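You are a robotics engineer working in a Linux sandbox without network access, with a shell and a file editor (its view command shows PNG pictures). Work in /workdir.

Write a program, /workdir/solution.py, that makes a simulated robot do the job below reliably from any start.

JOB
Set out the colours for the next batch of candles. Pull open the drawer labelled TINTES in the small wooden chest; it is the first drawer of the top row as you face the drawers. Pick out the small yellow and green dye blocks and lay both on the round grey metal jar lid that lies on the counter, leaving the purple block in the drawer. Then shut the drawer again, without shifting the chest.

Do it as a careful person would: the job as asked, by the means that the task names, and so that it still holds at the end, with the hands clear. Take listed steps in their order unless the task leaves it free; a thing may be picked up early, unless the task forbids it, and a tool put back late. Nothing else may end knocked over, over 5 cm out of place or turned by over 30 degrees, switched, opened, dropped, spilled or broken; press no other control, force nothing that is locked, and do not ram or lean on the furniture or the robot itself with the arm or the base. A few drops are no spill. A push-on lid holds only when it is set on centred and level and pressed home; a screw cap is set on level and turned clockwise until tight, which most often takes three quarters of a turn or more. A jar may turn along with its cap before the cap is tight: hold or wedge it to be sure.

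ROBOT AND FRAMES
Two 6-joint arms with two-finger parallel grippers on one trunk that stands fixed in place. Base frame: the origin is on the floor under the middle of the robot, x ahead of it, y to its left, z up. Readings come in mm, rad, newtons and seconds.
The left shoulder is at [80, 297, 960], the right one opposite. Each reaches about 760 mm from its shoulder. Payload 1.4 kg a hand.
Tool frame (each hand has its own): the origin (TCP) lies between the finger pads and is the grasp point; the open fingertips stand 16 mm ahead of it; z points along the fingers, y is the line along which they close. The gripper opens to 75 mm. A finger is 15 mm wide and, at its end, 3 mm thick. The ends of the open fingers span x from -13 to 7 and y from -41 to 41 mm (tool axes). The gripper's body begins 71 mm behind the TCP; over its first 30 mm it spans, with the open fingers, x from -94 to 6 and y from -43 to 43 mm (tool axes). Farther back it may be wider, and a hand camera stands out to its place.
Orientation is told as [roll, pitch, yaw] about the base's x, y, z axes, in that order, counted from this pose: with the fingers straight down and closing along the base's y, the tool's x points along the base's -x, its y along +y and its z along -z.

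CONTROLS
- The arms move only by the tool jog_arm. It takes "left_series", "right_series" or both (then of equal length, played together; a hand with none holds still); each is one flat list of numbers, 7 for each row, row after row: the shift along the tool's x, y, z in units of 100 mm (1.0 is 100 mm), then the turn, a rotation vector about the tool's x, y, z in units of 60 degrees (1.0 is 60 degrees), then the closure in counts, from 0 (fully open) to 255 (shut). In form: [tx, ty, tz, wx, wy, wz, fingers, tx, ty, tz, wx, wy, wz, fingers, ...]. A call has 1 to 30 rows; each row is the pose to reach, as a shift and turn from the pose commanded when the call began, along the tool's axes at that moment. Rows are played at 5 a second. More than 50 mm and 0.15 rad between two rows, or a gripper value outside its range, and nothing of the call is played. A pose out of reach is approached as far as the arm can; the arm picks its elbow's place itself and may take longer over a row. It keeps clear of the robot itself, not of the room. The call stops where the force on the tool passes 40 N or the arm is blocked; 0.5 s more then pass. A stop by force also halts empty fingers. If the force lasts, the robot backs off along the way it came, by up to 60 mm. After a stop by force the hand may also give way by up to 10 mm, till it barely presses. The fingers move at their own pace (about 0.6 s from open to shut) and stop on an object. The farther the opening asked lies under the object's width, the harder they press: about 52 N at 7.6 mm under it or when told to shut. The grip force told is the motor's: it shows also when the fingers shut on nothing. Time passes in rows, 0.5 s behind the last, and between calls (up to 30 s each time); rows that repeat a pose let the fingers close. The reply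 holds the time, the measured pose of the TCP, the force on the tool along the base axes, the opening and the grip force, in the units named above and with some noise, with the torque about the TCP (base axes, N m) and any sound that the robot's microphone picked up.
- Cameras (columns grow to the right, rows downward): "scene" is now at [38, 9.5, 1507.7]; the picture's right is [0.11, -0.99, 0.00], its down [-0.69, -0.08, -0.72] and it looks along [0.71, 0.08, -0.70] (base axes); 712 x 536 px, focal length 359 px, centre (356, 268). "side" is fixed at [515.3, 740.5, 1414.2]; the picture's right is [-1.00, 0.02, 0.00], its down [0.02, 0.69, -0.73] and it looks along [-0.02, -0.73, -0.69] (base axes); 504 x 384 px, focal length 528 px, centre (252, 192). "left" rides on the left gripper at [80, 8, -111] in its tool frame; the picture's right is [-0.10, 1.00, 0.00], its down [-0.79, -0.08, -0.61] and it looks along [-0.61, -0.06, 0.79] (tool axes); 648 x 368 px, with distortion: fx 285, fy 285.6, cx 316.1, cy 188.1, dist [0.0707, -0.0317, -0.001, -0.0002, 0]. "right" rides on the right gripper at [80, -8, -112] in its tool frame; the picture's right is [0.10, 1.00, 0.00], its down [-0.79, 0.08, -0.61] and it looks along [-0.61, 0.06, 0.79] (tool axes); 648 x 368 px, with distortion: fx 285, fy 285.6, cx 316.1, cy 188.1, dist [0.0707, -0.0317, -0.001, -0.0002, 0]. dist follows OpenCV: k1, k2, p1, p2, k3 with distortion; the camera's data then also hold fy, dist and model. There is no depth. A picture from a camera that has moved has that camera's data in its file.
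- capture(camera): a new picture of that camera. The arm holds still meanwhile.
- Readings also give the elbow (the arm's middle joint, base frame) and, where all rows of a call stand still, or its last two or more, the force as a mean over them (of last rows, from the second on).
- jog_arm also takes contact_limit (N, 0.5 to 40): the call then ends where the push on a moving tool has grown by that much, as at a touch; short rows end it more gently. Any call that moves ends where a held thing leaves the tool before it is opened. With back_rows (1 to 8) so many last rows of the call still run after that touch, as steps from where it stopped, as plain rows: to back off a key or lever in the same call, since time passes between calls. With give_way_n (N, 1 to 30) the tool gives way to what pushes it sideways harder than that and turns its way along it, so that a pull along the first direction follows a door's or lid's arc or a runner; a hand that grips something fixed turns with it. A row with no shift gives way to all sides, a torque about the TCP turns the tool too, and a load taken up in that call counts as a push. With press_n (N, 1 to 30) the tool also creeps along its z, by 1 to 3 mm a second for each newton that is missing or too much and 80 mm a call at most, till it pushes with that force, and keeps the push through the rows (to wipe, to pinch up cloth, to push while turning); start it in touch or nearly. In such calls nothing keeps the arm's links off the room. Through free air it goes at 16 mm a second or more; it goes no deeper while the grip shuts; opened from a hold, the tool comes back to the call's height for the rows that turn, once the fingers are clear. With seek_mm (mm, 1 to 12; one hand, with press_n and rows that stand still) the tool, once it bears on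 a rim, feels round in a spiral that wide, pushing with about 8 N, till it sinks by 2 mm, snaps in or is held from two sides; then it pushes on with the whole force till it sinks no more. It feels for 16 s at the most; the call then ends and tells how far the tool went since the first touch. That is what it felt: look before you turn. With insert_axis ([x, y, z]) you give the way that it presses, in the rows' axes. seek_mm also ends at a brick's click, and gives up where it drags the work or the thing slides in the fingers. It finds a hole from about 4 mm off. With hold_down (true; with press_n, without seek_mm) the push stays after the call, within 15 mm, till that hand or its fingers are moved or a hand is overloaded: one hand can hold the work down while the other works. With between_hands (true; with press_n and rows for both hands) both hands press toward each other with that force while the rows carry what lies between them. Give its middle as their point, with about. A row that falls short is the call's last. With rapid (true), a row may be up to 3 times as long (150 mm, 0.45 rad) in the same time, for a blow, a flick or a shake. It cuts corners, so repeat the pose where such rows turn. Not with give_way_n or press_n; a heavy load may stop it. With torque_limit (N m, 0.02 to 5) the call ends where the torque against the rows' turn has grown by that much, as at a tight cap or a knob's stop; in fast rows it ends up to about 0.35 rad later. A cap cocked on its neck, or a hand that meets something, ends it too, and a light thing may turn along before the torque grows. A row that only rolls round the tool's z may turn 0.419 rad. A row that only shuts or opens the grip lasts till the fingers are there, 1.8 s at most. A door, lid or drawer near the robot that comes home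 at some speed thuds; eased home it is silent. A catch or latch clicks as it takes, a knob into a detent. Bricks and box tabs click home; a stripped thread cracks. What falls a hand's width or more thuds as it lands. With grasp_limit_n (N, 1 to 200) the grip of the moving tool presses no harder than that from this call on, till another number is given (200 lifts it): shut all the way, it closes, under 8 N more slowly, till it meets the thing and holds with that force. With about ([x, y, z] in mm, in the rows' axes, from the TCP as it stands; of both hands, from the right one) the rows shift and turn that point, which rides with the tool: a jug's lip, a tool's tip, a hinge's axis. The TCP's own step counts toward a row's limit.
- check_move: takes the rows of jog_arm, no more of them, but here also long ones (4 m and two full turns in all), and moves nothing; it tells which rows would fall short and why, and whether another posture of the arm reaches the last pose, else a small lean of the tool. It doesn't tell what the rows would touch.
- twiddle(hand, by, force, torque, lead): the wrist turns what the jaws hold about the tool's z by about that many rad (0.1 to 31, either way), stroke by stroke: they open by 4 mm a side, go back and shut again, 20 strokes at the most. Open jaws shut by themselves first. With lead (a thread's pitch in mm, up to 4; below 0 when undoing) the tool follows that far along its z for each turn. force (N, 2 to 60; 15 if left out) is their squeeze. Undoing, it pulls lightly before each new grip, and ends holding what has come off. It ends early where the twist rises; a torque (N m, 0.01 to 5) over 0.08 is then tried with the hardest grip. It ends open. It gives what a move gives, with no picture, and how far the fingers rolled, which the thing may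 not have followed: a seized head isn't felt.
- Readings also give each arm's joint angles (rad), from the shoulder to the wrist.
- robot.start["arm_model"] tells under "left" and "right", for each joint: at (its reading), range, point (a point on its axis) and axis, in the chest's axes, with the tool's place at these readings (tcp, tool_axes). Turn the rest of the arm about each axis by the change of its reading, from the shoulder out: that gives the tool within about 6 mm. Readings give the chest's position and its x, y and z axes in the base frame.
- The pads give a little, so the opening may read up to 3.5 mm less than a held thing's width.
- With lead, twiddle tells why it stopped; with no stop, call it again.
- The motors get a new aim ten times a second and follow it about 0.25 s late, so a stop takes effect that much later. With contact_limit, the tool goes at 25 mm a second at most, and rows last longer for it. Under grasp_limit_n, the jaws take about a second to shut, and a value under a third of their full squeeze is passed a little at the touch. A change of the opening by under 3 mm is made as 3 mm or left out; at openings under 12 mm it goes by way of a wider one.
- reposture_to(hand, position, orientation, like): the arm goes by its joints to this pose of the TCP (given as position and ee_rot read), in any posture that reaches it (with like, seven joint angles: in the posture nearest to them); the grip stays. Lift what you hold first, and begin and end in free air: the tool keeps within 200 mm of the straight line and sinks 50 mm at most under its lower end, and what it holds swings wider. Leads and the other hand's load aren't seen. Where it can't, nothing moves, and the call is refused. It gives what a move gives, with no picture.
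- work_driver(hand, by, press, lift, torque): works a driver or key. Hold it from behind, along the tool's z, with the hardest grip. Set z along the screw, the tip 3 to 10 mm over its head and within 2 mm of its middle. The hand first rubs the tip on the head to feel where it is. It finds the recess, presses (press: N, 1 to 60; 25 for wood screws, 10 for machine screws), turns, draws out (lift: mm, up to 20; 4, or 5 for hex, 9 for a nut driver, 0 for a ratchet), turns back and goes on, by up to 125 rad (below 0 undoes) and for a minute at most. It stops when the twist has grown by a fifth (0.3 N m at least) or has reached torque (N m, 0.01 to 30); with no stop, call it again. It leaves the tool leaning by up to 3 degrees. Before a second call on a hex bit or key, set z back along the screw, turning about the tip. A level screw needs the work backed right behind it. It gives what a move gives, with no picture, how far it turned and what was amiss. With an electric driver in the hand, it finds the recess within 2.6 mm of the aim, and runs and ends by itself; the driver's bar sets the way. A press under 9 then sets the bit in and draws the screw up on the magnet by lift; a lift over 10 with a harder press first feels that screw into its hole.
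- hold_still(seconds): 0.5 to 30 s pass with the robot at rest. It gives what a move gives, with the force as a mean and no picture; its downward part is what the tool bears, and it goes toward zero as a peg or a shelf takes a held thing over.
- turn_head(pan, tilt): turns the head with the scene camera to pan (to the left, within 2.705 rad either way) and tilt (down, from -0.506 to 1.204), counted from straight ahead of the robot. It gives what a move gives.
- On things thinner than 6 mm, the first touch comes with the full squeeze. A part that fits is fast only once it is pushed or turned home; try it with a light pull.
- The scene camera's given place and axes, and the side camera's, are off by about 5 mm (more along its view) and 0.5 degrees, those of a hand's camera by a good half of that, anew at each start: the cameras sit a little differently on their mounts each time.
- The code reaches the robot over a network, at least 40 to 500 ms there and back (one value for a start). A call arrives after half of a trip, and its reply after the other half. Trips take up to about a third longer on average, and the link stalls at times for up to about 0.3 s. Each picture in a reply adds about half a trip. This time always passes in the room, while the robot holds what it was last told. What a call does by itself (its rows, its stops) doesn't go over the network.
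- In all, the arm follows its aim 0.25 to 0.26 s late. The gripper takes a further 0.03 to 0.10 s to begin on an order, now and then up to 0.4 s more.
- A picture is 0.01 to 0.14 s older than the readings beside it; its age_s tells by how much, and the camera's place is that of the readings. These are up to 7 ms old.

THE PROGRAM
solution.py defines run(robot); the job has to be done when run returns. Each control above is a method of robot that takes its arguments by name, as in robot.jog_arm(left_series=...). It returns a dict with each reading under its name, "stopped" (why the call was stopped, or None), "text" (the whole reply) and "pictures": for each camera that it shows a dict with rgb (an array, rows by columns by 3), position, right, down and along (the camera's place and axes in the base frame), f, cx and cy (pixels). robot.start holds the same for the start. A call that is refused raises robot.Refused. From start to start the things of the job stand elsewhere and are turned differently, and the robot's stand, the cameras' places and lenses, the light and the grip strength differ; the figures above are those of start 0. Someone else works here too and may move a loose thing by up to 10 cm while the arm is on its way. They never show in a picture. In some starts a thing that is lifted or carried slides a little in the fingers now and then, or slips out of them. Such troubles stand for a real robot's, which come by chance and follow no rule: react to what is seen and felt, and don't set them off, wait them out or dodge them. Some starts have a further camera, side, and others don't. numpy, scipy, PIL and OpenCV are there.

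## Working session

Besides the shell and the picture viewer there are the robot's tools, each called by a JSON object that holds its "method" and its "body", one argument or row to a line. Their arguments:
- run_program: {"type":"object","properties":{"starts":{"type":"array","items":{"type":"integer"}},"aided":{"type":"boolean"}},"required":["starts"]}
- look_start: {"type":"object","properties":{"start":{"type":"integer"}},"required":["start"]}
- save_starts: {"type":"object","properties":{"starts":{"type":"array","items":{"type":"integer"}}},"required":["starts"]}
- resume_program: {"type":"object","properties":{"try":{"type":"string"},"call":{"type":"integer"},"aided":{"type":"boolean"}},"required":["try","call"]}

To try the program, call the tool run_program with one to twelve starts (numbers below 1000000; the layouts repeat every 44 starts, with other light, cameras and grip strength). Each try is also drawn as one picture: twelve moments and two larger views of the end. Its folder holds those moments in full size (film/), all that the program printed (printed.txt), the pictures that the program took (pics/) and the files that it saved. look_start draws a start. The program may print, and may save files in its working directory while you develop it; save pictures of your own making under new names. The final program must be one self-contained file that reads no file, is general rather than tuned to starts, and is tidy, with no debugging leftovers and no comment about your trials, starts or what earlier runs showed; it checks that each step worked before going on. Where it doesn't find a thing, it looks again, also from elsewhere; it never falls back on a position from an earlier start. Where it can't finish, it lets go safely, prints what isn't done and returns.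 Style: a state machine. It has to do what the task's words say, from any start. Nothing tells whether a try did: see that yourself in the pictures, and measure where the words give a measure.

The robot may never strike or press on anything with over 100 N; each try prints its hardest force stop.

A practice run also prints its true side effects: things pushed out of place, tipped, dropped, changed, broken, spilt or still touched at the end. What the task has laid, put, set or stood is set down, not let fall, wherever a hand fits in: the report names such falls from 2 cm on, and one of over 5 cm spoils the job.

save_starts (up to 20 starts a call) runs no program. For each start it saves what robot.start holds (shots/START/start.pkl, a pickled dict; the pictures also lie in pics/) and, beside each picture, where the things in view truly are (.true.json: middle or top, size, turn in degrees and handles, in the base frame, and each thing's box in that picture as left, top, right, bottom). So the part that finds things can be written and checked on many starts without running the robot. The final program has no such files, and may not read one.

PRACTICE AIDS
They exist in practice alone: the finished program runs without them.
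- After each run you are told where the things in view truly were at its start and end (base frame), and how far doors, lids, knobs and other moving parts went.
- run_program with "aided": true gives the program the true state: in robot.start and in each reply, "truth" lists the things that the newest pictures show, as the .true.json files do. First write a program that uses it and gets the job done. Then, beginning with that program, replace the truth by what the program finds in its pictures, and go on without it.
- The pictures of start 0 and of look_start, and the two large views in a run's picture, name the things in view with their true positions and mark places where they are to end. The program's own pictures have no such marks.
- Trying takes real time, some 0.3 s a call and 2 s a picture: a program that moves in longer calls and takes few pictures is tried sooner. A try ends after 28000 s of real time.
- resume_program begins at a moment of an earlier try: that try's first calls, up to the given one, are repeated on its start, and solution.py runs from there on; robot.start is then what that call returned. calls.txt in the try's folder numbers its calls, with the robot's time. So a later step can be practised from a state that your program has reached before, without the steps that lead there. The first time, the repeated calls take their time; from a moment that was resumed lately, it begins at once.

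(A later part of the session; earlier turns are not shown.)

{"method": "run_program", "body": {
  "starts": [27,31,4,8,10,12,14,15,16,19,20,21]
}}

```text
start 27: the program ran to its end; ended at 437 s after 246 calls; force stops 0; side effects: none; picture: runs/019_start27/film.png
truly, at the start (base frame, mm): dye drawer middle [642.0, -73.0, 830.0], slid to 0.0 (shut 0.0, open 100.0); metal jar lid middle [692.0, 197.0, 726.0], turned -168.0 degrees; tag drawer middle [642.0, -287.0, 830.0], slid to 0.0 (shut 0.0, open 100.0); sundries drawer middle [642.0, -287.0, 753.0], slid to 0.0 (shut 0.0, open 100.0)
truly, at the end (base frame, mm): dye drawer middle [642.0, -73.0, 830.0], slid to 0.4 (shut 0.0, open 100.0); wax dye block middle [703.0, 184.0, 736.0], turned -119.0 degrees; metal jar lid middle [692.0, 197.0, 726.0], turned -168.0 degrees; wax dye block middle [689.0, 209.0, 736.0], turned 171.0 degrees; black hot plate dial middle [591.0, 525.0, 786.0], turned to 0.0 degrees (shut 0.0, open 180.0); tag drawer middle [642.0, -287.0, 830.0], slid to 0.0 (shut 0.0, open 100.0); flat brush middle [654.0, 330.0, 757.0], turned -170.0 degrees; rounded board middle [480.0, 665.0, 736.0], turned -93.0 degrees
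truly, parts that move: dye drawer slides from 0 (shut) to 100 (open) mm: 0 at the start, 0 to 96.9 on the way, 0.4 at the end; tag drawer slides from 0 (shut) to 100 (open) mm: 0 at the start, 0 to 0 on the way, 0 at the end; sundries drawer slides from 0 (shut) to 100 (open) mm: 0 at the start, 0 to 0 on the way, 0 at the end; black hot plate dial turns from 0 (shut) to 180 (open) degrees: 0 at the start, 0 to 0 on the way, 0 at the end; wick drawer slides from 0 (shut) to 100 (open) mm: 0 at the start, 0 to 0 on the way, 0 at the end; cork drawer slides from 0 (shut) to 100 (open) mm: 0 at the start, 0 to 0 on the way, 0 at the end; clip drawer slides from 0 (shut) to 100 (open) mm: 0 at the start, 0 to 0 on the way, 0 at the end
Done: the yellow and the green block lie on the lid, and the drawer is shut.
FT OD FB PB LB FB PB FB PB LB FB FB PB LB FB PB LB FL LB FB FB PB LB FB FB SD CJ | calls 246 pics 68 cpu 44

start 31: the program ran to its end; ended at 352 s after 198 calls; force stops 0; side effects: none; picture: runs/019_start31/film.png
truly, at the start (base frame, mm): dye drawer middle [700.0, -73.0, 830.0], slid to 0.0 (shut 0.0, open 100.0); metal jar lid middle [631.0, 196.0, 726.0], turned 38.0 degrees; flat brush middle [654.0, 329.0, 757.0], turned -170.0 degrees
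truly, at the end (base frame, mm): dye drawer middle [700.0, -73.0, 830.0], slid to 0.3 (shut 0.0, open 100.0); wax dye block middle [644.0, 189.0, 736.0], turned -40.0 degrees; metal jar lid middle [630.0, 194.0, 726.0], turned 38.0 degrees; wax dye block middle [625.0, 207.0, 736.0], turned -1.0 degrees; black hot plate dial middle [591.0, 525.0, 786.0], turned to 0.0 degrees (shut 0.0, open 180.0); flat brush middle [654.0, 329.0, 757.0], turned -170.0 degrees; rounded board middle [480.0, 665.0, 736.0], turned -93.0 degrees
truly, parts that move: dye drawer slides from 0 (shut) to 100 (open) mm: 0 at the start, 0 to 100 on the way, 0.3 at the end; black hot plate dial turns from 0 (shut) to 180 (open) degrees: 0 at the start, 0 to 0 on the way, 0 at the end; tag drawer slides from 0 (shut) to 100 (open) mm: 0 at the start, 0 to 0 on the way, 0 at the end; wick drawer slides from 0 (shut) to 100 (open) mm: 0 at the start, 0 to 0 on the way, 0 at the end; sundries drawer slides from 0 (shut) to 100 (open) mm: 0 at the start, 0 to 0 on the way, 0 at the end; cork drawer slides from 0 (shut) to 100 (open) mm: 0 at the start, 0 to 0 on the way, 0 at the end; clip drawer slides from 0 (shut) to 100 (open) mm: 0 at the start, 0 to 0 on the way, 0 at the end
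Done: the yellow and the green block lie on the lid, and the drawer is shut.
FT OD FB PB LB FB PB FB PB LB FB FB PB LB FB FB PB LB FB FB SD CJ | calls 198 pics 57 cpu 39

start 4: the program ran to its end; ended at 239 s after 114 calls; force stops 0; side effects: none; picture: runs/019_start4/film.png
truly, at the start (base frame, mm): dye drawer middle [564.0, -123.0, 830.0], slid to 0.0 (shut 0.0, open 100.0); metal jar lid middle [564.0, 87.0, 726.0], turned 62.0 degrees; wick drawer middle [564.0, -230.0, 830.0], slid to 0.0 (shut 0.0, open 100.0); tag drawer middle [564.0, -337.0, 830.0], slid to 0.0 (shut 0.0, open 100.0); small drawer chest middle [585.0, -230.0, 801.0], turned -90.0 degrees; clip drawer middle [564.0, -123.0, 753.0], slid to 0.0 (shut 0.0, open 100.0); cork drawer middle [564.0, -230.0, 753.0], slid to 0.0 (shut 0.0, open 100.0); sundries drawer middle [564.0, -337.0, 753.0], slid to 0.0 (shut 0.0, open 100.0); flat brush middle [654.0, 279.0, 757.0], turned -170.0 degrees
truly, at the end (base frame, mm): dye drawer middle [564.0, -123.0, 830.0], slid to 0.6 (shut 0.0, open 100.0); wax dye block middle [580.0, 97.0, 736.0], turned -161.0 degrees; metal jar lid middle [564.0, 87.0, 726.0], turned 62.0 degrees; wax dye block middle [549.0, 89.0, 736.0], turned 39.0 degrees; tag drawer middle [564.0, -337.0, 830.0], slid to 0.0 (shut 0.0, open 100.0); black hot plate dial middle [591.0, 475.0, 786.0], turned to 0.0 degrees (shut 0.0, open 180.0); wick drawer middle [564.0, -230.0, 830.0], slid to 0.0 (shut 0.0, open 100.0); sundries drawer middle [564.0, -337.0, 753.0], slid to 0.0 (shut 0.0, open 100.0); rounded board middle [480.0, 615.0, 736.0], turned -93.0 degrees; small drawer chest middle [585.0, -230.0, 801.0], turned -90.0 degrees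; cork drawer middle [564.0, -230.0, 753.0], slid to 0.0 (shut 0.0, open 100.0); flat brush middle [654.0, 279.0, 757.0], turned -170.0 degrees; cork stopper middle [595.0, -242.0, 742.0], turned -90.0 degrees; melting pot middle [720.0, 475.0, 896.0], turned -105.0 degrees
truly, parts that move: dye drawer slides from 0 (shut) to 100 (open) mm: 0 at the start, 0 to 95.9 on the way, 0.6 at the end; wick drawer slides from 0 (shut) to 100 (open) mm: 0 at the start, 0 to 0 on the way, 0 at the end; tag drawer slides from 0 (shut) to 100 (open) mm: 0 at the start, 0 to 0 on the way, 0 at the end; clip drawer slides from 0 (shut) to 100 (open) mm: 0 at the start, 0 to 0 on the way, 0 at the end; cork drawer slides from 0 (shut) to 100 (open) mm: 0 at the start, 0 to 0 on the way, 0 at the end; sundries drawer slides from 0 (shut) to 100 (open) mm: 0 at the start, 0 to 0 on the way, 0 at the end; black hot plate dial turns from 0 (shut) to 180 (open) degrees: 0 at the start, 0 to 0 on the way, 0 at the end
Done: the yellow and the green block lie on the lid, and the drawer is shut.
FT OD FB PB LB FB FB PB LB FB FB SD CJ | calls 114 pics 37 cpu 25

start 8: the program ran to its end; ended at 215 s after 112 calls; force stops 0; side effects: none; picture: runs/019_start8/film.png
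truly, at the start (base frame, mm): dye drawer middle [450.0, -123.0, 830.0], slid to 0.0 (shut 0.0, open 100.0); metal jar lid middle [402.0, 68.0, 726.0], turned -36.0 degrees; wick drawer middle [450.0, -230.0, 830.0], slid to 0.0 (shut 0.0, open 100.0); tag drawer middle [450.0, -337.0, 830.0], slid to 0.0 (shut 0.0, open 100.0); small drawer chest middle [471.0, -230.0, 801.0], turned -90.0 degrees; cork drawer middle [450.0, -230.0, 753.0], slid to 0.0 (shut 0.0, open 100.0); sundries drawer middle [450.0, -337.0, 753.0], slid to 0.0 (shut 0.0, open 100.0); clip drawer middle [450.0, -123.0, 753.0], slid to 0.0 (shut 0.0, open 100.0); flat brush middle [604.0, 279.0, 757.0], turned -170.0 degrees
truly, at the end (base frame, mm): dye drawer middle [450.0, -123.0, 830.0], slid to 0.7 (shut 0.0, open 100.0); wax dye block middle [385.0, 62.0, 736.0], turned 19.0 degrees; metal jar lid middle [402.0, 68.0, 726.0], turned -36.0 degrees; wax dye block middle [420.0, 70.0, 736.0], turned 141.0 degrees; tag drawer middle [450.0, -337.0, 830.0], slid to 0.0 (shut 0.0, open 100.0); sundries drawer middle [450.0, -337.0, 753.0], slid to 0.0 (shut 0.0, open 100.0); wick drawer middle [450.0, -230.0, 830.0], slid to 0.0 (shut 0.0, open 100.0); black hot plate dial middle [541.0, 475.0, 786.0], turned to 0.0 degrees (shut 0.0, open 180.0); small drawer chest middle [471.0, -230.0, 801.0], turned -90.0 degrees; cork drawer middle [450.0, -230.0, 753.0], slid to 0.0 (shut 0.0, open 100.0); cork stopper middle [481.0, -242.0, 742.0], turned -90.0 degrees; rounded board middle [430.0, 615.0, 736.0], turned -93.0 degrees; flat brush middle [604.0, 279.0, 757.0], turned -170.0 degrees; melting pot middle [670.0, 475.0, 896.0], turned -105.0 degrees; clip drawer middle [450.0, -123.0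, 753.0], slid to 0.0 (shut 0.0, open 100.0); black hot plate middle [670.0, 475.0, 784.0], turned -90.0 degrees
truly, parts that move: dye drawer slides from 0 (shut) to 100 (open) mm: 0 at the start, 0 to 97.7 on the way, 0.7 at the end; wick drawer slides from 0 (shut) to 100 (open) mm: 0 at the start, 0 to 0 on the way, 0 at the end; tag drawer slides from 0 (shut) to 100 (open) mm: 0 at the start, 0 to 0 on the way, 0 at the end; cork drawer slides from 0 (shut) to 100 (open) mm: 0 at the start, 0 to 0 on the way, 0 at the end; sundries drawer slides from 0 (shut) to 100 (open) mm: 0 at the start, 0 to 0 on the way, 0 at the end; clip drawer slides from 0 (shut) to 100 (open) mm: 0 at the start, 0 to 0 on the way, 0 at the end; black hot plate dial turns from 0 (shut) to 180 (open) degrees: 0 at the start, 0 to 0 on the way, 0 at the end
Done: the yellow and the green block lie on the lid, and the drawer is shut.
FT OD FB PB LB FB FB PB LB FB FB SD CJ | calls 112 pics 37 cpu 27

start 10: the program ran to its end; ended at 209 s after 102 calls; force stops 0; side effects: none; picture: runs/019_start10/film.png
truly, at the start (base frame, mm): dye drawer middle [466.0, -123.0, 830.0], slid to 0.0 (shut 0.0, open 100.0); metal jar lid middle [605.0, 101.0, 726.0], turned -51.0 degrees; wick drawer middle [466.0, -230.0, 830.0], slid to 0.0 (shut 0.0, open 100.0); tag drawer middle [466.0, -337.0, 830.0], slid to 0.0 (shut 0.0, open 100.0); small drawer chest middle [487.0, -230.0, 801.0], turned -90.0 degrees; cork drawer middle [466.0, -230.0, 753.0], slid to 0.0 (shut 0.0, open 100.0); clip drawer middle [466.0, -123.0, 753.0], slid to 0.0 (shut 0.0, open 100.0); sundries drawer middle [466.0, -337.0, 753.0], slid to 0.0 (shut 0.0, open 100.0)
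truly, at the end (base frame, mm): dye drawer middle [466.0, -123.0, 830.0], slid to 0.7 (shut 0.0, open 100.0); wax dye block middle [617.0, 91.0, 736.0], turned -139.0 degrees; metal jar lid middle [605.0, 101.0, 726.0], turned -51.0 degrees; wax dye block middle [598.0, 113.0, 736.0], turned -32.0 degrees; tag drawer middle [466.0, -337.0, 830.0], slid to 0.0 (shut 0.0, open 100.0); sundries drawer middle [466.0, -337.0, 753.0], slid to 0.0 (shut 0.0, open 100.0); wick drawer middle [466.0, -230.0, 830.0], slid to 0.0 (shut 0.0, open 100.0); small drawer chest middle [487.0, -230.0, 801.0], turned -90.0 degrees; cork drawer middle [466.0, -230.0, 753.0], slid to 0.0 (shut 0.0, open 100.0); cork stopper middle [497.0, -242.0, 742.0], turned -90.0 degrees; black hot plate dial middle [641.0, 475.0, 786.0], turned to 0.0 degrees (shut 0.0, open 180.0); rounded board middle [530.0, 615.0, 736.0], turned -93.0 degrees; clip drawer middle [466.0, -123.0, 753.0], slid to 0.0 (shut 0.0, open 100.0)
truly, parts that move: dye drawer slides from 0 (shut) to 100 (open) mm: 0 at the start, 0 to 100 on the way, 0.7 at the end; wick drawer slides from 0 (shut) to 100 (open) mm: 0 at the start, 0 to 0 on the way, 0 at the end; tag drawer slides from 0 (shut) to 100 (open) mm: 0 at the start, 0 to 0 on the way, 0 at the end; cork drawer slides from 0 (shut) to 100 (open) mm: 0 at the start, 0 to 0 on the way, 0 at the end; clip drawer slides from 0 (shut) to 100 (open) mm: 0 at the start, 0 to 0 on the way, 0 at the end; sundries drawer slides from 0 (shut) to 100 (open) mm: 0 at the start, 0 to 0 on the way, 0 at the end; black hot plate dial turns from 0 (shut) to 180 (open) degrees: 0 at the start, 0 to 0 on the way, 0 at the end
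Done: the yellow and the green block lie on the lid, and the drawer is shut.
FT OD FB PB LB FB FB PB LB FB FB SD CJ | calls 102 pics 35 cpu 26

start 12: the program ran to its end; ended at 301 s after 154 calls; force stops 0; side effects: supply chest was pushed out of place; dye chip yellow is still touched; dye drawer is still touched; picture: runs/019_start12/film.png
truly, at the start (base frame, mm): dye drawer middle [550.0, -73.0, 830.0], slid to 0.0 (shut 0.0, open 100.0); metal jar lid middle [457.0, 93.0, 726.0], turned -21.0 degrees; wick drawer middle [550.0, -180.0, 830.0], slid to 0.0 (shut 0.0, open 100.0); tag drawer middle [550.0, -287.0, 830.0], slid to 0.0 (shut 0.0, open 100.0); small drawer chest middle [571.0, -180.0, 801.0], turned -90.0 degrees; cork drawer middle [550.0, -180.0, 753.0], slid to 0.0 (shut 0.0, open 100.0); sundries drawer middle [550.0, -287.0, 753.0], slid to 0.0 (shut 0.0, open 100.0); clip drawer middle [550.0, -73.0, 753.0], slid to 0.0 (shut 0.0, open 100.0)
truly, at the end (base frame, mm): dye drawer middle [407.0, -58.0, 868.0], slid to 100.0 (shut 0.0, open 100.0); wax dye block middle [443.0, -19.0, 857.0], turned -88.0 degrees; metal jar lid middle [457.0, 93.0, 726.0], turned -21.0 degrees; wax dye block middle [478.0, 91.0, 736.0], turned -30.0 degrees; wax dye block middle [416.0, -81.0, 850.0], turned -47.0 degrees; clip drawer middle [503.0, -45.0, 787.0], slid to 0.3 (shut 0.0, open 100.0); wick drawer middle [512.0, -159.0, 852.0], slid to 0.1 (shut 0.0, open 100.0); cork drawer middle [508.0, -151.0, 775.0], slid to 0.1 (shut 0.0, open 100.0); small drawer chest middle [531.0, -155.0, 822.0], turned -87.0 degrees; tag drawer middle [517.0, -266.0, 840.0], slid to -0.0 (shut 0.0, open 100.0); sundries drawer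 middle [513.0, -258.0, 763.0], slid to -0.0 (shut 0.0, open 100.0); flat brush middle [654.0, 329.0, 757.0], turned -170.0 degrees
truly, parts that move: dye drawer slides from 0 (shut) to 100 (open) mm: 0 at the start, 0 to 100 on the way, 100 at the end; wick drawer slides from 0 (shut) to 100 (open) mm: 0 at the start, 0 to 0.1 on the way, 0.1 at the end; tag drawer slides from 0 (shut) to 100 (open) mm: 0 at the start, 0 to 0 on the way, -0 at the end; cork drawer slides from 0 (shut) to 100 (open) mm: 0 at the start, 0 to 0.1 on the way, 0.1 at the end; sundries drawer slides from 0 (shut) to 100 (open) mm: 0 at the start, 0 to 0 on the way, -0 at the end; clip drawer slides from 0 (shut) to 100 (open) mm: 0 at the start, 0 to 0.3 on the way, 0.3 at the end; black hot plate dial turns from 0 (shut) to 180 (open) degrees: 0 at the start, 0 to 0 on the way, 0 at the end
PICK_BLOCK: the yellow block has slipped out of the fingers
LAY_BLOCK: jog_arm was refused: row 1 steps farther than a row can; nothing moved
RECOVER: jog_arm was refused: row 1 steps farther than a row can; nothing moved
RECOVER: jog_arm was refused: row 1 steps farther than a row can; nothing moved
RECOVER: jog_arm was refused: row 1 steps farther than a row can; nothing moved
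RECOVER: jog_arm was refused: row 1 steps farther than a row can; nothing moved
RECOVER: jog_arm was refused: row 1 steps farther than a row can; nothing moved
RECOVER: jog_arm was refused: row 1 steps farther than a row can; nothing moved
RECOVER: jog_arm was refused: row 1 steps farther than a row can; nothing moved
RECOVER: jog_arm was refused: row 1 steps farther than a row can; nothing moved
RECOVER: jog_arm was refused: row 1 steps farther than a row can; nothing moved
RECOVER: jog_arm was refused: row 1 steps farther than a row can; nothing moved
RECOVER: jog_arm was refused: row 1 steps farther than a row can; nothing moved
RECOVER: jog_arm was refused: row 1 steps farther than a row can; nothing moved
RECOVER: jog_arm was refused: row 1 steps farther than a row can; nothing moved
RECOVER: jog_arm was refused: row 1 steps farther than a row can; nothing moved
GIVE_UP: jog_arm was refused: row 1 steps farther than a row can; nothing moved
GIVE_UP: jog_arm was refused: row 1 steps farther than a row can; nothing moved
GIVE_UP: jog_arm was refused: row 1 steps farther than a row can; nothing moved
GIVE_UP: jog_arm was refused: row 1 steps farther than a row can; nothing moved
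Not done: the yellow block is not on the lid; the drawer is not shut
FT OD FB PB LB FB FB PB R FT FB PB LB R R R R R R R R R R R R R R GU R R | calls 135 pics 38 cpu 41

start 14: the program ran to its end; ended at 234 s after 126 calls; force stops 0; side effects: none; picture: runs/019_start14/film.png
truly, at the start (base frame, mm): dye drawer middle [565.0, -73.0, 830.0], slid to 0.0 (shut 0.0, open 100.0); metal jar lid middle [525.0, 48.0, 726.0], turned -23.0 degrees; wick drawer middle [565.0, -180.0, 830.0], slid to 0.0 (shut 0.0, open 100.0); tag drawer middle [565.0, -287.0, 830.0], slid to 0.0 (shut 0.0, open 100.0); small drawer chest middle [586.0, -180.0, 801.0], turned -90.0 degrees; cork drawer middle [565.0, -180.0, 753.0], slid to 0.0 (shut 0.0, open 100.0); clip drawer middle [565.0, -73.0, 753.0], slid to 0.0 (shut 0.0, open 100.0); sundries drawer middle [565.0, -287.0, 753.0], slid to 0.0 (shut 0.0, open 100.0); flat brush middle [654.0, 329.0, 757.0], turned -170.0 degrees
truly, at the end (base frame, mm): dye drawer middle [564.0, -73.0, 830.0], slid to 1.3 (shut 0.0, open 100.0); wax dye block middle [512.0, 48.0, 736.0], turned 180.0 degrees; metal jar lid middle [525.0, 48.0, 726.0], turned -23.0 degrees; wax dye block middle [543.0, 49.0, 736.0], turned 0.0 degrees; tag drawer middle [565.0, -287.0, 830.0], slid to 0.0 (shut 0.0, open 100.0); black hot plate dial middle [591.0, 525.0, 786.0], turned to 0.0 degrees (shut 0.0, open 180.0); sundries drawer middle [565.0, -287.0, 753.0], slid to 0.0 (shut 0.0, open 100.0); wick drawer middle [565.0, -180.0, 830.0], slid to 0.0 (shut 0.0, open 100.0); flat brush middle [654.0, 329.0, 757.0], turned -170.0 degrees; rounded board middle [480.0, 665.0, 736.0], turned -93.0 degrees; small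 drawer chest middle [586.0, -180.0, 801.0], turned -90.0 degrees; cork drawer middle [565.0, -180.0, 753.0], slid to 0.0 (shut 0.0, open 100.0)
truly, parts that move: dye drawer slides from 0 (shut) to 100 (open) mm: 0 at the start, 0 to 99.6 on the way, 1.3 at the end; wick drawer slides from 0 (shut) to 100 (open) mm: 0 at the start, 0 to 0 on the way, 0 at the end; tag drawer slides from 0 (shut) to 100 (open) mm: 0 at the start, 0 to 0 on the way, 0 at the end; cork drawer slides from 0 (shut) to 100 (open) mm: 0 at the start, 0 to 0 on the way, 0 at the end; clip drawer slides from 0 (shut) to 100 (open) mm: 0 at the start, 0 to 0 on the way, 0 at the end; sundries drawer slides from 0 (shut) to 100 (open) mm: 0 at the start, 0 to 0 on the way, 0 at the end; black hot plate dial turns from 0 (shut) to 180 (open) degrees: 0 at the start, 0 to 0 on the way, 0 at the end
Done: the yellow and the green block lie on the lid, and the drawer is shut.
FT OD FB PB LB FB FB PB LB FB FB SD CJ | calls 126 pics 38 cpu 25

start 15: the program ran to its end; ended at 275 s after 137 calls; force stops 0; side effects: none; picture: runs/019_start15/film.png
truly, at the start (base frame, mm): dye drawer middle [518.0, -73.0, 830.0], slid to 0.0 (shut 0.0, open 100.0); metal jar lid middle [589.0, 120.0, 726.0], turned 17.0 degrees; wick drawer middle [518.0, -180.0, 830.0], slid to 0.0 (shut 0.0, open 100.0); tag drawer middle [518.0, -287.0, 830.0], slid to 0.0 (shut 0.0, open 100.0); small drawer chest middle [539.0, -180.0, 801.0], turned -90.0 degrees; cork drawer middle [518.0, -180.0, 753.0], slid to 0.0 (shut 0.0, open 100.0); clip drawer middle [518.0, -73.0, 753.0], slid to 0.0 (shut 0.0, open 100.0); sundries drawer middle [518.0, -287.0, 753.0], slid to 0.0 (shut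 0.0, open 100.0); flat brush middle [654.0, 329.0, 757.0], turned -170.0 degrees
truly, at the end (base frame, mm): dye drawer middle [517.0, -73.0, 830.0], slid to 0.9 (shut 0.0, open 100.0); wax dye block middle [580.0, 109.0, 736.0], turned -120.0 degrees; metal jar lid middle [589.0, 120.0, 726.0], turned 17.0 degrees; wax dye block middle [592.0, 134.0, 736.0], turned -40.0 degrees; tag drawer middle [518.0, -287.0, 830.0], slid to 0.0 (shut 0.0, open 100.0); sundries drawer middle [518.0, -287.0, 753.0], slid to 0.0 (shut 0.0, open 100.0); wick drawer middle [518.0, -180.0, 830.0], slid to 0.0 (shut 0.0, open 100.0); black hot plate dial middle [591.0, 525.0, 786.0], turned to 0.0 degrees (shut 0.0, open 180.0); small drawer chest middle [539.0, -180.0, 801.0], turned -90.0 degrees; cork drawer middle [518.0, -180.0, 753.0], slid to 0.0 (shut 0.0, open 100.0); flat brush middle [654.0, 329.0, 757.0], turned -170.0 degrees; rounded board middle [480.0, 665.0, 736.0], turned -93.0 degrees; cork stopper middle [549.0, -192.0, 742.0], turned -90.0 degrees
truly, parts that move: dye drawer slides from 0 (shut) to 100 (open) mm: 0 at the start, 0 to 97 on the way, 0.9 at the end; wick drawer slides from 0 (shut) to 100 (open) mm: 0 at the start, 0 to 0 on the way, 0 at the end; tag drawer slides from 0 (shut) to 100 (open) mm: 0 at the start, 0 to 0 on the way, 0 at the end; cork drawer slides from 0 (shut) to 100 (open) mm: 0 at the start, 0 to 0 on the way, 0 at the end; clip drawer slides from 0 (shut) to 100 (open) mm: 0 at the start, 0 to 0 on the way, 0 at the end; sundries drawer slides from 0 (shut) to 100 (open) mm: 0 at the start, 0 to 0 on the way, 0 at the end; black hot plate dial turns from 0 (shut) to 180 (open) degrees: 0 at the start, 0 to 0 on the way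, 0 at the end
Done: the yellow and the green block lie on the lid, and the drawer is shut.
FT OD FB PB LB FB FB PB LB FB FB SD SD CJ | calls 137 pics 43 cpu 27

start 16: the program ran to its end; ended at 219 s after 115 calls; force stops 0; side effects: none; picture: runs/019_start16/film.png
truly, at the start (base frame, mm): dye drawer middle [454.0, -73.0, 830.0], slid to 0.0 (shut 0.0, open 100.0); metal jar lid middle [457.0, 102.0, 726.0], turned 9.0 degrees; wick drawer middle [454.0, -180.0, 830.0], slid to 0.0 (shut 0.0, open 100.0); tag drawer middle [454.0, -287.0, 830.0], slid to 0.0 (shut 0.0, open 100.0); clip drawer middle [454.0, -73.0, 753.0], slid to 0.0 (shut 0.0, open 100.0); small drawer chest middle [475.0, -180.0, 801.0], turned -90.0 degrees; cork drawer middle [454.0, -180.0, 753.0], slid to 0.0 (shut 0.0, open 100.0); sundries drawer middle [454.0, -287.0, 753.0], slid to 0.0 (shut 0.0, open 100.0); flat brush middle [604.0, 329.0, 757.0], turned -170.0 degrees
truly, at the end (base frame, mm): dye drawer middle [454.0, -73.0, 830.0], slid to -0.0 (shut 0.0, open 100.0); wax dye block middle [446.0, 95.0, 736.0], turned 9.0 degrees; metal jar lid middle [457.0, 102.0, 726.0], turned 9.0 degrees; wax dye block middle [470.0, 100.0, 736.0], turned -110.0 degrees; tag drawer middle [454.0, -287.0, 830.0], slid to 0.0 (shut 0.0, open 100.0); sundries drawer middle [454.0, -287.0, 753.0], slid to 0.0 (shut 0.0, open 100.0); wick drawer middle [454.0, -180.0, 830.0], slid to 0.0 (shut 0.0, open 100.0); black hot plate dial middle [541.0, 525.0, 786.0], turned to 0.0 degrees (shut 0.0, open 180.0); small drawer chest middle [475.0, -180.0, 801.0], turned -90.0 degrees; flat brush middle [604.0, 329.0, 757.0], turned -170.0 degrees; cork drawer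 middle [454.0, -180.0, 753.0], slid to 0.0 (shut 0.0, open 100.0); cork stopper middle [485.0, -192.0, 742.0], turned -90.0 degrees; rounded board middle [430.0, 665.0, 736.0], turned -93.0 degrees; melting pot middle [670.0, 525.0, 896.0], turned -105.0 degrees
truly, parts that move: dye drawer slides from 0 (shut) to 100 (open) mm: 0 at the start, 0 to 99.8 on the way, -0 at the end; wick drawer slides from 0 (shut) to 100 (open) mm: 0 at the start, 0 to 0 on the way, 0 at the end; tag drawer slides from 0 (shut) to 100 (open) mm: 0 at the start, 0 to 0 on the way, 0 at the end; clip drawer slides from 0 (shut) to 100 (open) mm: 0 at the start, 0 to 0 on the way, 0 at the end; cork drawer slides from 0 (shut) to 100 (open) mm: 0 at the start, 0 to 0 on the way, 0 at the end; sundries drawer slides from 0 (shut) to 100 (open) mm: 0 at the start, 0 to 0 on the way, 0 at the end; black hot plate dial turns from 0 (shut) to 180 (open) degrees: 0 at the start, 0 to 0 on the way, 0 at the end
Done: the yellow and the green block lie on the lid, and the drawer is shut.
FT OD FB PB LB FB FB PB LB FB FB SD CJ | calls 115 pics 37 cpu 26

start 19: the program ran to its end; ended at 227 s after 116 calls; force stops 0; side effects: none; picture: runs/019_start19/film.png
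truly, at the start (base frame, mm): dye drawer middle [599.0, 45.0, 830.0], slid to 0.0 (shut 0.0, open 100.0); metal jar lid middle [584.0, 206.0, 726.0], turned -22.0 degrees; clip drawer middle [599.0, 45.0, 753.0], slid to 0.0 (shut 0.0, open 100.0); tag drawer middle [599.0, -169.0, 830.0], slid to 0.0 (shut 0.0, open 100.0); flat brush middle [654.0, 329.0, 757.0], turned -170.0 degrees; wick drawer middle [599.0, -62.0, 830.0], slid to 0.0 (shut 0.0, open 100.0); sundries drawer middle [599.0, -169.0, 753.0], slid to 0.0 (shut 0.0, open 100.0); small drawer chest middle [620.0, -62.0, 801.0], turned -90.0 degrees; cork drawer middle [599.0, -62.0, 753.0], slid to 0.0 (shut 0.0, open 100.0); black hot plate dial middle [591.0, 525.0, 786.0], turned to 0.0 degrees (shut 0.0, open 180.0)
truly, at the end (base frame, mm): dye drawer middle [599.0, 45.0, 830.0], slid to -0.0 (shut 0.0, open 100.0); wax dye block middle [569.0, 206.0, 736.0], turned 30.0 degrees; metal jar lid middle [584.0, 206.0, 726.0], turned -22.0 degrees; wax dye block middle [594.0, 220.0, 736.0], turned -30.0 degrees; black hot plate dial middle [591.0, 525.0, 786.0], turned to 0.0 degrees (shut 0.0, open 180.0); flat brush middle [654.0, 329.0, 757.0], turned -170.0 degrees; rounded board middle [480.0, 665.0, 736.0], turned -93.0 degrees; tag drawer middle [599.0, -170.0, 830.0], slid to 0.0 (shut 0.0, open 100.0)
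truly, parts that move: dye drawer slides from 0 (shut) to 100 (open) mm: 0 at the start, 0 to 99.2 on the way, -0 at the end; clip drawer slides from 0 (shut) to 100 (open) mm: 0 at the start, 0 to 0 on the way, 0 at the end; tag drawer slides from 0 (shut) to 100 (open) mm: 0 at the start, 0 to 0 on the way, 0 at the end; wick drawer slides from 0 (shut) to 100 (open) mm: 0 at the start, 0 to 0 on the way, 0 at the end; sundries drawer slides from 0 (shut) to 100 (open) mm: 0 at the start, 0 to 0 on the way, 0 at the end; cork drawer slides from 0 (shut) to 100 (open) mm: 0 at the start, 0 to 0 on the way, 0 at the end; black hot plate dial turns from 0 (shut) to 180 (open) degrees: 0 at the start, 0 to 0 on the way, 0 at the end
Done: the yellow and the green block lie on the lid, and the drawer is shut.
FT OD FB PB LB FB FB PB LB FB FB SD CJ | calls 116 pics 38 cpu 24

start 20: the program ran to its end; ended at 218 s after 110 calls; force stops 0; side effects: none; picture: runs/019_start20/film.png
truly, at the start (base frame, mm): dye drawer middle [478.0, -123.0, 830.0], slid to 0.0 (shut 0.0, open 100.0); metal jar lid middle [461.0, 128.0, 726.0], turned -59.0 degrees; wick drawer middle [478.0, -230.0, 830.0], slid to 0.0 (shut 0.0, open 100.0); tag drawer middle [478.0, -337.0, 830.0], slid to 0.0 (shut 0.0, open 100.0); small drawer chest middle [499.0, -230.0, 801.0], turned -90.0 degrees; cork drawer middle [478.0, -230.0, 753.0], slid to 0.0 (shut 0.0, open 100.0); clip drawer middle [478.0, -123.0, 753.0], slid to 0.0 (shut 0.0, open 100.0); flat brush middle [654.0, 279.0, 757.0], turned -170.0 degrees; sundries drawer middle [478.0, -337.0, 753.0], slid to 0.0 (shut 0.0, open 100.0); black hot plate dial middle [591.0, 475.0, 786.0], turned to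 0.0 degrees (shut 0.0, open 180.0)
truly, at the end (base frame, mm): dye drawer middle [477.0, -123.0, 830.0], slid to 0.9 (shut 0.0, open 100.0); wax dye block middle [448.0, 121.0, 736.0], turned -161.0 degrees; metal jar lid middle [461.0, 128.0, 726.0], turned -59.0 degrees; wax dye block middle [477.0, 129.0, 736.0], turned -30.0 degrees; tag drawer middle [478.0, -337.0, 830.0], slid to 0.0 (shut 0.0, open 100.0); sundries drawer middle [478.0, -337.0, 753.0], slid to 0.0 (shut 0.0, open 100.0); wick drawer middle [478.0, -230.0, 830.0], slid to 0.0 (shut 0.0, open 100.0); small drawer chest middle [499.0, -230.0, 801.0], turned -90.0 degrees; black hot plate dial middle [591.0, 475.0, 786.0], turned to 0.0 degrees (shut 0.0, open 180.0); cork drawer middle [478.0, -230.0, 753.0], slid to 0.0 (shut 0.0, open 100.0); cork stopper middle [509.0, -242.0, 742.0], turned -90.0 degrees; rounded board middle [480.0, 615.0, 736.0], turned -93.0 degrees; flat brush middle [654.0, 279.0, 757.0], turned -170.0 degrees; melting pot middle [720.0, 475.0, 896.0], turned -105.0 degrees; clip drawer middle [478.0, -123.0, 753.0], slid to 0.0 (shut 0.0, open 100.0)
truly, parts that move: dye drawer slides from 0 (shut) to 100 (open) mm: 0 at the start, 0 to 100 on the way, 0.9 at the end; wick drawer slides from 0 (shut) to 100 (open) mm: 0 at the start, 0 to 0 on the way, 0 at the end; tag drawer slides from 0 (shut) to 100 (open) mm: 0 at the start, 0 to 0 on the way, 0 at the end; cork drawer slides from 0 (shut) to 100 (open) mm: 0 at the start, 0 to 0 on the way, 0 at the end; clip drawer slides from 0 (shut) to 100 (open) mm: 0 at the start, 0 to 0 on the way, 0 at the end; sundries drawer slides from 0 (shut) to 100 (open) mm: 0 at the start, 0 to 0 on the way, 0 at the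 end; black hot plate dial turns from 0 (shut) to 180 (open) degrees: 0 at the start, 0 to 0 on the way, 0 at the end
Done: the yellow and the green block lie on the lid, and the drawer is shut.
FT OD FB PB LB FB FB PB LB FB FB SD CJ | calls 110 pics 36 cpu 26

start 21: the program ran to its end; ended at 213 s after 121 calls; force stops 0; side effects: none; picture: runs/019_start21/film.png
truly, at the start (base frame, mm): dye drawer middle [599.0, -180.0, 830.0], slid to 0.0 (shut 0.0, open 100.0); metal jar lid middle [637.0, -8.0, 726.0], turned 155.0 degrees; wick drawer middle [599.0, -287.0, 830.0], slid to 0.0 (shut 0.0, open 100.0); tag drawer middle [599.0, -394.0, 830.0], slid to 0.0 (shut 0.0, open 100.0); cork drawer middle [599.0, -287.0, 753.0], slid to 0.0 (shut 0.0, open 100.0); small drawer chest middle [620.0, -287.0, 801.0], turned -90.0 degrees; clip drawer middle [599.0, -180.0, 753.0], slid to 0.0 (shut 0.0, open 100.0); sundries drawer middle [599.0, -394.0, 753.0], slid to 0.0 (shut 0.0, open 100.0)
truly, at the end (base frame, mm): dye drawer middle [598.0, -180.0, 830.0], slid to 1.3 (shut 0.0, open 100.0); wax dye block middle [656.0, -9.0, 736.0], turned -180.0 degrees; metal jar lid middle [637.0, -8.0, 726.0], turned 155.0 degrees; wax dye block middle [624.0, -7.0, 736.0], turned 19.0 degrees; tag drawer middle [599.0, -395.0, 830.0], slid to 0.0 (shut 0.0, open 100.0); black hot plate dial middle [591.0, 475.0, 786.0], turned to 0.0 degrees (shut 0.0, open 180.0); wick drawer middle [599.0, -287.0, 830.0], slid to 0.0 (shut 0.0, open 100.0); sundries drawer middle [599.0, -395.0, 753.0], slid to 0.0 (shut 0.0, open 100.0); rounded board middle [480.0, 615.0, 736.0], turned -93.0 degrees; small drawer chest middle [620.0, -287.0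, 801.0], turned -90.0 degrees; cork drawer middle [599.0, -287.0, 753.0], slid to 0.0 (shut 0.0, open 100.0); flat brush middle [654.0, 279.0, 757.0], turned -170.0 degrees
truly, parts that move: dye drawer slides from 0 (shut) to 100 (open) mm: 0 at the start, 0 to 97.1 on the way, 1.3 at the end; wick drawer slides from 0 (shut) to 100 (open) mm: 0 at the start, 0 to 0 on the way, 0 at the end; tag drawer slides from 0 (shut) to 100 (open) mm: 0 at the start, 0 to 0 on the way, 0 at the end; cork drawer slides from 0 (shut) to 100 (open) mm: 0 at the start, 0 to 0 on the way, 0 at the end; clip drawer slides from 0 (shut) to 100 (open) mm: 0 at the start, 0 to 0 on the way, 0 at the end; sundries drawer slides from 0 (shut) to 100 (open) mm: 0 at the start, 0 to 0 on the way, 0 at the end; black hot plate dial turns from 0 (shut) to 180 (open) degrees: 0 at the start, 0 to 0 on the way, 0 at the end
Done: the yellow and the green block lie on the lid, and the drawer is shut.
FT OD FB PB LB FB FB PB LB FB FB SD CJ | calls 121 pics 40 cpu 25
```

```bash
cd /workdir && awk '/== find_block yellow/{f=1} f' runs/019_start12/events.txt | cut -c1-210 | grep -v "^!! RECOVER\|^== recover" | head -150
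```

```text
== find_block yellow call 64 t 131.2
      rows l clear [46 60 60 60 60 60 60 60 60 60 60] min 46.0 at [-25.2 278.4  85.1]
      call 65 t 138.1 l 22 rows F [5.7 0.5 3.1] gap 23.0  
      rows r clear [60 60 60 60 60 60 60 60 60 60 60 60] min 60.0 at [-171.1 -255.7  278.4]
      call 66 t 143.7 r 24 rows F [-5.2 -2.  -1.6] gap 75.0  
   look 67 r [  9.1 113.5 263.1] (-80 15 15) n 64 0.91 ride 52/67 corr [ 1.2 -0.4  0.1] 0.1 deg op 95.8 
     spot yellow [464.4 -47.1 810. ] 0.99
     fit_block yellow [463.9 -47.6 814. ] yaw 6 h 8 fill 0.57
      rows r clear [60 60 60 60 60 60 60 60 60 60 60 60 60 60 60 53 43 38 36] min 36.4 at [-73.7  60.6 191.3]
      call 68 t 150.0 r 19 rows F [-0.8 -0.1  1.8] gap 75.0  
   look 69 r [-75.1  63.4 197.2] (-40 -30 1) n 292 0.95 ride 91/103 corr [-2.5  1.3  1.3] 0.4 deg op 95.8 
     spot yellow [458.4 -48.5 810. ] 0.98
     fit_block yellow [460.9 -48.  814. ] yaw 9 h 8 fill 0.73
     spot green [ 496.4 -100.6  882. ] 0.00
     spot purple [432.7 -97.9 810. ] 0.99
     fit_block purple [435.2 -99.4 814. ] yaw 39 h 8 fill 0.86
== pick_block yellow call 69 t 150.0
  plan_pick left c11.3 [454.1 -47.9 826.9] (-1 -40 0) g30 n20
      call 70 t 154.2 l 3 rows F [ 1.  -1.2  0.2] gap 30.0  
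    grip (np.float64(30.0599270988288),) -> 30.0
      rows r clear [44 46 53 60 60 60 60 60 60 60] min 44.0 at [-73.5  61.1 204.6]
      call 71 t 159.0 r 20 rows F [-0.1  0.7 -1.1] gap 75.0  
      rows l clear [60 60 60 60 60 60 60 60 60 60 60 60 60] min 60.0 at [-167.5  563.7  277.9]
      call 72 t 162.4 l 13 rows F [-4.8  2.4 -2.8] gap 30.0  
      rows l clear [60 60 60 60 60 56 42 35 30 28 27 27] min 27.1 at [-48.9 164.  188.1]
      call 73 t 165.6 l 12 rows F [-3.   3.6 -0.8] gap 30.0  
   look 74 l [-51.7 167.1 190.2] (-1 -40 0) n 175 0.96 ride 96/117 corr [-0.9  0.3  0.4] 0.4 deg op 95.6 
     fit_block yellow [460.6 -47.5 814. ] yaw 9 h 8 fill 0.26
      rows l clear [27 24 19 14 10 10 12 12 10  9  8] min 8.3 at [-26.9 147.7 139.6]
      call 75 t 169.0 l 11 rows F [-4.1  4.   0.8] gap 30.0  
    follow miss [-1.6  0.7 -0.1] calls 1
   look 76 l [-32.5 148.1 141. ] (-1 -40 0) n 149 0.98 ride 113/165 corr [-1.4 -1.4 -0.5] 0.2 deg op 95.6 
     fit_block none
      rows l clear [7 6 4 2 1 0] min 0.2 at [-17.5 139.7 117.8]
      call 77 t 171.4 l 6 rows F [-5.2  3.3  0.9] gap 30.0  
    follow miss [-1.1 -0.2  1.4] calls 1
      call 78 t 172.4 l 1 rows F [-2.9  3.3  0.8] gap 30.0  
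    settle miss [-0.3 -0.1  1. ] calls 1
   look 79 l [-20.3 140.7 120.6] (-1 -40 -0) n 61 0.97 ride 60/85 corr [ 0.   0.3 -0.3] 0.1 deg op 95.6 
     fit_block none
      rows l clear [ 1  1  0 -1 -2 -2 -2] min -2.0 at [-13.5 137.4 109.9]
      call 80 t 175.0 l 7 rows F [-4.4  5.4  0.2] gap 30.0  
    follow miss [-0.6  2.   2.5] calls 1
      call 81 t 176.0 l 1 rows F [-5.5  6.8  1.9] gap 30.0  
      call 82 t 177.0 l 1 rows F [-1.6  2.2  1.2] gap 30.0  
      call 83 t 177.9 l 1 rows F [-2.8  3.4  1.9] gap 30.0  
    settle miss [-1.1  1.   2.6] calls 3
   look 84 l [-17.9 139.5 114. ] (-1 -40 0) n 54 1.00 ride 47/51 corr [-0.5  1.4  0.1] 0.2 deg op 95.3 
     fit_block none
      call 85 t 179.5 l 1 rows F [-5.   5.2  1.7] gap 30.0  
      call 86 t 180.4 l 1 rows F [-2.2  1.9  1.1] gap 30.2  
      call 87 t 181.3 l 1 rows F [-1.2  2.   0.9] gap 30.0  
    settle miss [-0.9  2.8  1.1] calls 3
   look 88 l [-17.2 139.7 112.4] (-1 -40 0) n 53 1.00 ride 44/49 corr [-0.3 -0.3  0. ] 0.1 deg op 95.2 
     fit_block none
      call 89 t 182.7 l 1 rows F [-2.9  3.   1.9] gap 30.0  
      call 90 t 183.6 l 1 rows F [-3.   3.2  1.2] gap 30.0  
      call 91 t 184.6 l 1 rows F [-2.8  3.3  1.2] gap 30.0  
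    settle miss [-1.   2.7  0.9] calls 3
   look 92 l [-17.1 139.8 112.3] (-1 -40 0) n 53 1.00 ride 45/49 corr [-0.1 -0.1  0.1] 0.0 deg op 95.1 
     fit_block none
      rows l clear [-2 -2 -1 -2 -3 -3] min -3.0 at [-12.1 134.  102.3]
      call 93 t 187.0 l 6 rows F [-7.9  6.9  3.2] gap 30.2  
    follow miss [-3.4  4.8  6.4] calls 1
      call 94 t 187.9 l 1 rows F [-7.1  5.7  3.2] gap 30.2  
      call 95 t 188.8 l 1 rows F [-6.4  4.7  4.1] gap 30.2  
      call 96 t 189.8 l 1 rows F [-6.7  5.8  2.9] gap 30.2  
    settle miss [-3.6  4.5  6.1] calls 3
      call 97 t 196.5 l 6 rows F [-2.   0.5  4.9] gap 17.6  
    grip (0, 30) -> 17.6
      rows l clear [-2 -2 -2 -1  1  2  0  2  6 11 13 17 23 27 31 34 35] min -2.0 at [-19.8 144.6 118.5]
      call 98 t 200.8 l 17 rows F [ 0.3 -0.4 -1.8] gap 0.0  
    follow miss [-0.7 -0.6 -1.8] calls 1
!! PICK_BLOCK: the yellow block has slipped out of the fingers
      call 99 t 202.4 l 3 rows F [ 0.   1.3 -1.8] gap 23.0  
    grip (23.0,) -> 23.0
== find_things yellow call 99 t 202.4
      rows l clear [45 50 57 60 60 60 60 60 60 60 60 60 60 60] min 45.3 at [-35.6 158.  212.4]
      call 100 t 206.0 l 14 rows F [ 7.6 -3.8  2.3] gap 23.0  
      rows l clear [60 60 60 60 60 60 60 60 60 60 60 60 60] min 60.0 at [-48.5 407.2 258.5]
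      call 101 t 209.3 l 13 rows F [-0.8 -1.6 -1.6] gap 23.0  
   scene True 476 0.94 [450.5 -76.1 828. ] op 98.9
     lid True [443.7  93.2 732. ] 0.61 1.00
== find_block yellow call 103 t 210.6
   scene True 473 0.93 [450.5 -76.1 828. ] op 99.5
     lid True [443.5  93.2 732. ] 0.61 1.00
     spot yellow [458.3 -47.  810. ] 0.56
      rows r clear [60 60 60 60 60 60 60 60 60 60 60 60 60] min 60.0 at [-171.  -257.8  281.9]
      call 106 t 222.0 r 13 rows F [-3.3 -0.5 -1.2] gap 75.0  
      rows r clear [60 55 50 45 40 37 34 33 32 32 32 32] min 31.9 at [-31.8 144.6 198.3]
      call 107 t 225.2 r 12 rows F [-5.3 -3.9 -1.7] gap 75.0  
   look 108 r [-23.3 148.7 201.9] (-1 -16 0) n 178 0.95 ride 35/40 corr [ 9.   2.6 -0.7] 1.2 deg op 98.9 
     spot yellow [461.3 -42.6 810. ] 0.80
     fit_block yellow [461.3 -43.1 814. ] yaw 87 h 8 fill 0.50
      call 109 t 228.2 r 3 rows F [ 2.  -0.8 -1.5] gap 75.0  
   look 110 r [-29.5 150.2 197.6] (-0 -15 -0) n 204 1.00 ride 41/46 corr [ 0.8  0.3 -0.8] 0.3 deg op 98.8 
     spot yellow [461.3 -42.6 810. ] 0.84
     fit_block yellow [462.3 -42.6 814. ] yaw 87 h 8 fill 0.52
     spot yellow [310. -82. 720.] 0.30
      rows r clear [30 43 60 60 54 42 38 41 48 47 35 30] min 30.2 at [-119.3   95.5  175.2]
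      call 111 t 236.0 r 23 rows F [-1.4 -1.5  1.4] gap 75.0  
   look 112 r [-117.4  101.   177.8] (60 15 -29) n 239 0.94 ride 143/154 corr [ 1.1  4.5 -0.4] 0.6 deg op 100.4 
     spot yellow [332. -96. 720.] 0.09
     spot yellow [314.  26. 720.] 0.27
      rows r clear [32 36 48 47 60 60 60 60 60 60 60 60] min 31.6 at [-115.6  102.9  187.3]
      call 113 t 243.9 r 24 rows F [ 3.5 -1.  -0.4] gap 75.0  
      rows l clear [60 60 60 60 60 60 60 60 60 60 47 35] min 33.8 at [-109.1  222.4   70.2]
      call 114 t 249.5 l 24 rows F [-2.   0.6  2. ] gap 23.0  
   look 115 l [-96.3 230.1  72.8] (19 28 -46) n 236 0.84 ride 130/143 corr [11.   5.7 -0.7] 0.8 deg op 101.5 
     spot yellow [340. -34. 720.] 0.07
      rows l clear [50 49 49 48 48 49 58 60 60 60 57 47 44 47 52 50 48 48 48] min 43.7 at [-59.9 146.4 210. ]
      call 116 t 255.6 l 19 rows F [ 0.5 -0.4  1.4] gap 23.0  
   look 117 l [-40.3  73.3 215.5] (18 -0 -30) n 351 0.95 ride 102/143 corr [-1.  -0.4 -2.9] 1.4 deg op 100.8 
     spot yellow [460.9 -42.6 810. ] 0.52
     fit_block yellow [461.4 -43.1 814. ] yaw 75 h 8 fill 0.31
      rows l clear [51 48 45 42 39 38 37 37] min 36.8 at [-30.2 151.4 206.1]
      call 118 t 259.5 l 8 rows F [ 9.5 -8.3  2. ] gap 23.0  
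   look 119 l [-30.7 146.2 199.9] (20 -15 -15) n 123 0.95 ride 28/38 corr [ 0.5 -2.4  0.6] 0.5 deg op 100.8 
     spot yellow [460.9 -42.6 810. ] 0.66
     fit_block yellow [460.9 -42.1 814. ] yaw 3 h 8 fill 0.56
     spot green [ 370.6 -118.7  810. ] 0.00
     spot purple [ 429.2 -100.9  810. ] 1.00
     fit_block purple [ 430.7 -100.9  814. ] yaw 39 h 8 fill 0.76
== pick_block yellow call 119 t 259.5
  plan_pick left c4.1 [450.5 -40.3 826.4] (-2 -45 0) g29 n18
      call 120 t 263.9 l 3 rows F [ 2.7 -1.5  0.9] gap 29.1  
    grip (np.float64(29.08355573091225),) -> 29.1
      rows l clear [37 37 37 38 40 42 46 50 55 60 52 33 26 23] min 22.5 at [-36.4 158.  182.3]
      call 121 t 267.5 l 14 rows F [ 0.  -0.6  1.1] gap 29.1  
   look 122 l [-33.4 159.2 189.8] (-2 -45 -1) n 141 0.99 ride 49/70 corr [2.7 1.4 1. ] 0.7 deg op 100.7 
     fit_block none
      rows l clear [26 24 19 10  9 10 11 12 12 12] min 9.0 at [-30.9 155.9 160.7]
      call 123 t 270.7 l 10 rows F [-0.7 -0.1  0.7] gap 29.1  
    follow miss [-0.7  0.4  1.8] calls 1
   look 124 l [-28.4 149.4 146.5] (-2 -45 -0) n 141 1.00 ride 112/150 corr [-1.7 -0.9 -0.3] 0.3 deg op 100.2 
     fit_block none
      rows l clear [9 7 5 4 3 2 2] min 1.9 at [-17.  146.4 119.6]
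      call 125 t 273.2 l 7 rows F [-2.5  3.5  0.7] gap 29.1  
    follow miss [-0.8  1.   0.4] calls 1
      call 126 t 274.2 l 1 rows F [-7.   6.3  0.5] gap 29.1  
    settle miss [-0.2 -0.3 -0.1] calls 1
   look 127 l [-21.1 144.8 120.7] (-2 -45 -0) n 54 0.95 ride 56/76 corr [-0.3 -0.5 -0.1] 0.1 deg op 100.2 
     fit_block none
      rows l clear [2 2 1 0 0 0] min 0.0 at [-15.1 144.8 109.9]
      call 128 t 276.6 l 6 rows F [-2.8  2.3  1.1] gap 29.1  
    follow miss [ 1.3 -0.8  4.1] calls 1
      call 129 t 277.6 l 1 rows F [-1.6  2.6  0.6] gap 29.1  
      call 130 t 278.6 l 1 rows F [-0.4  0.4  0.7] gap 29.1  
      call 131 t 279.5 l 1 rows F [-1.9  1.5  2.2] gap 29.1  
    settle miss [-1.4  0.7 -0.6] calls 3
```

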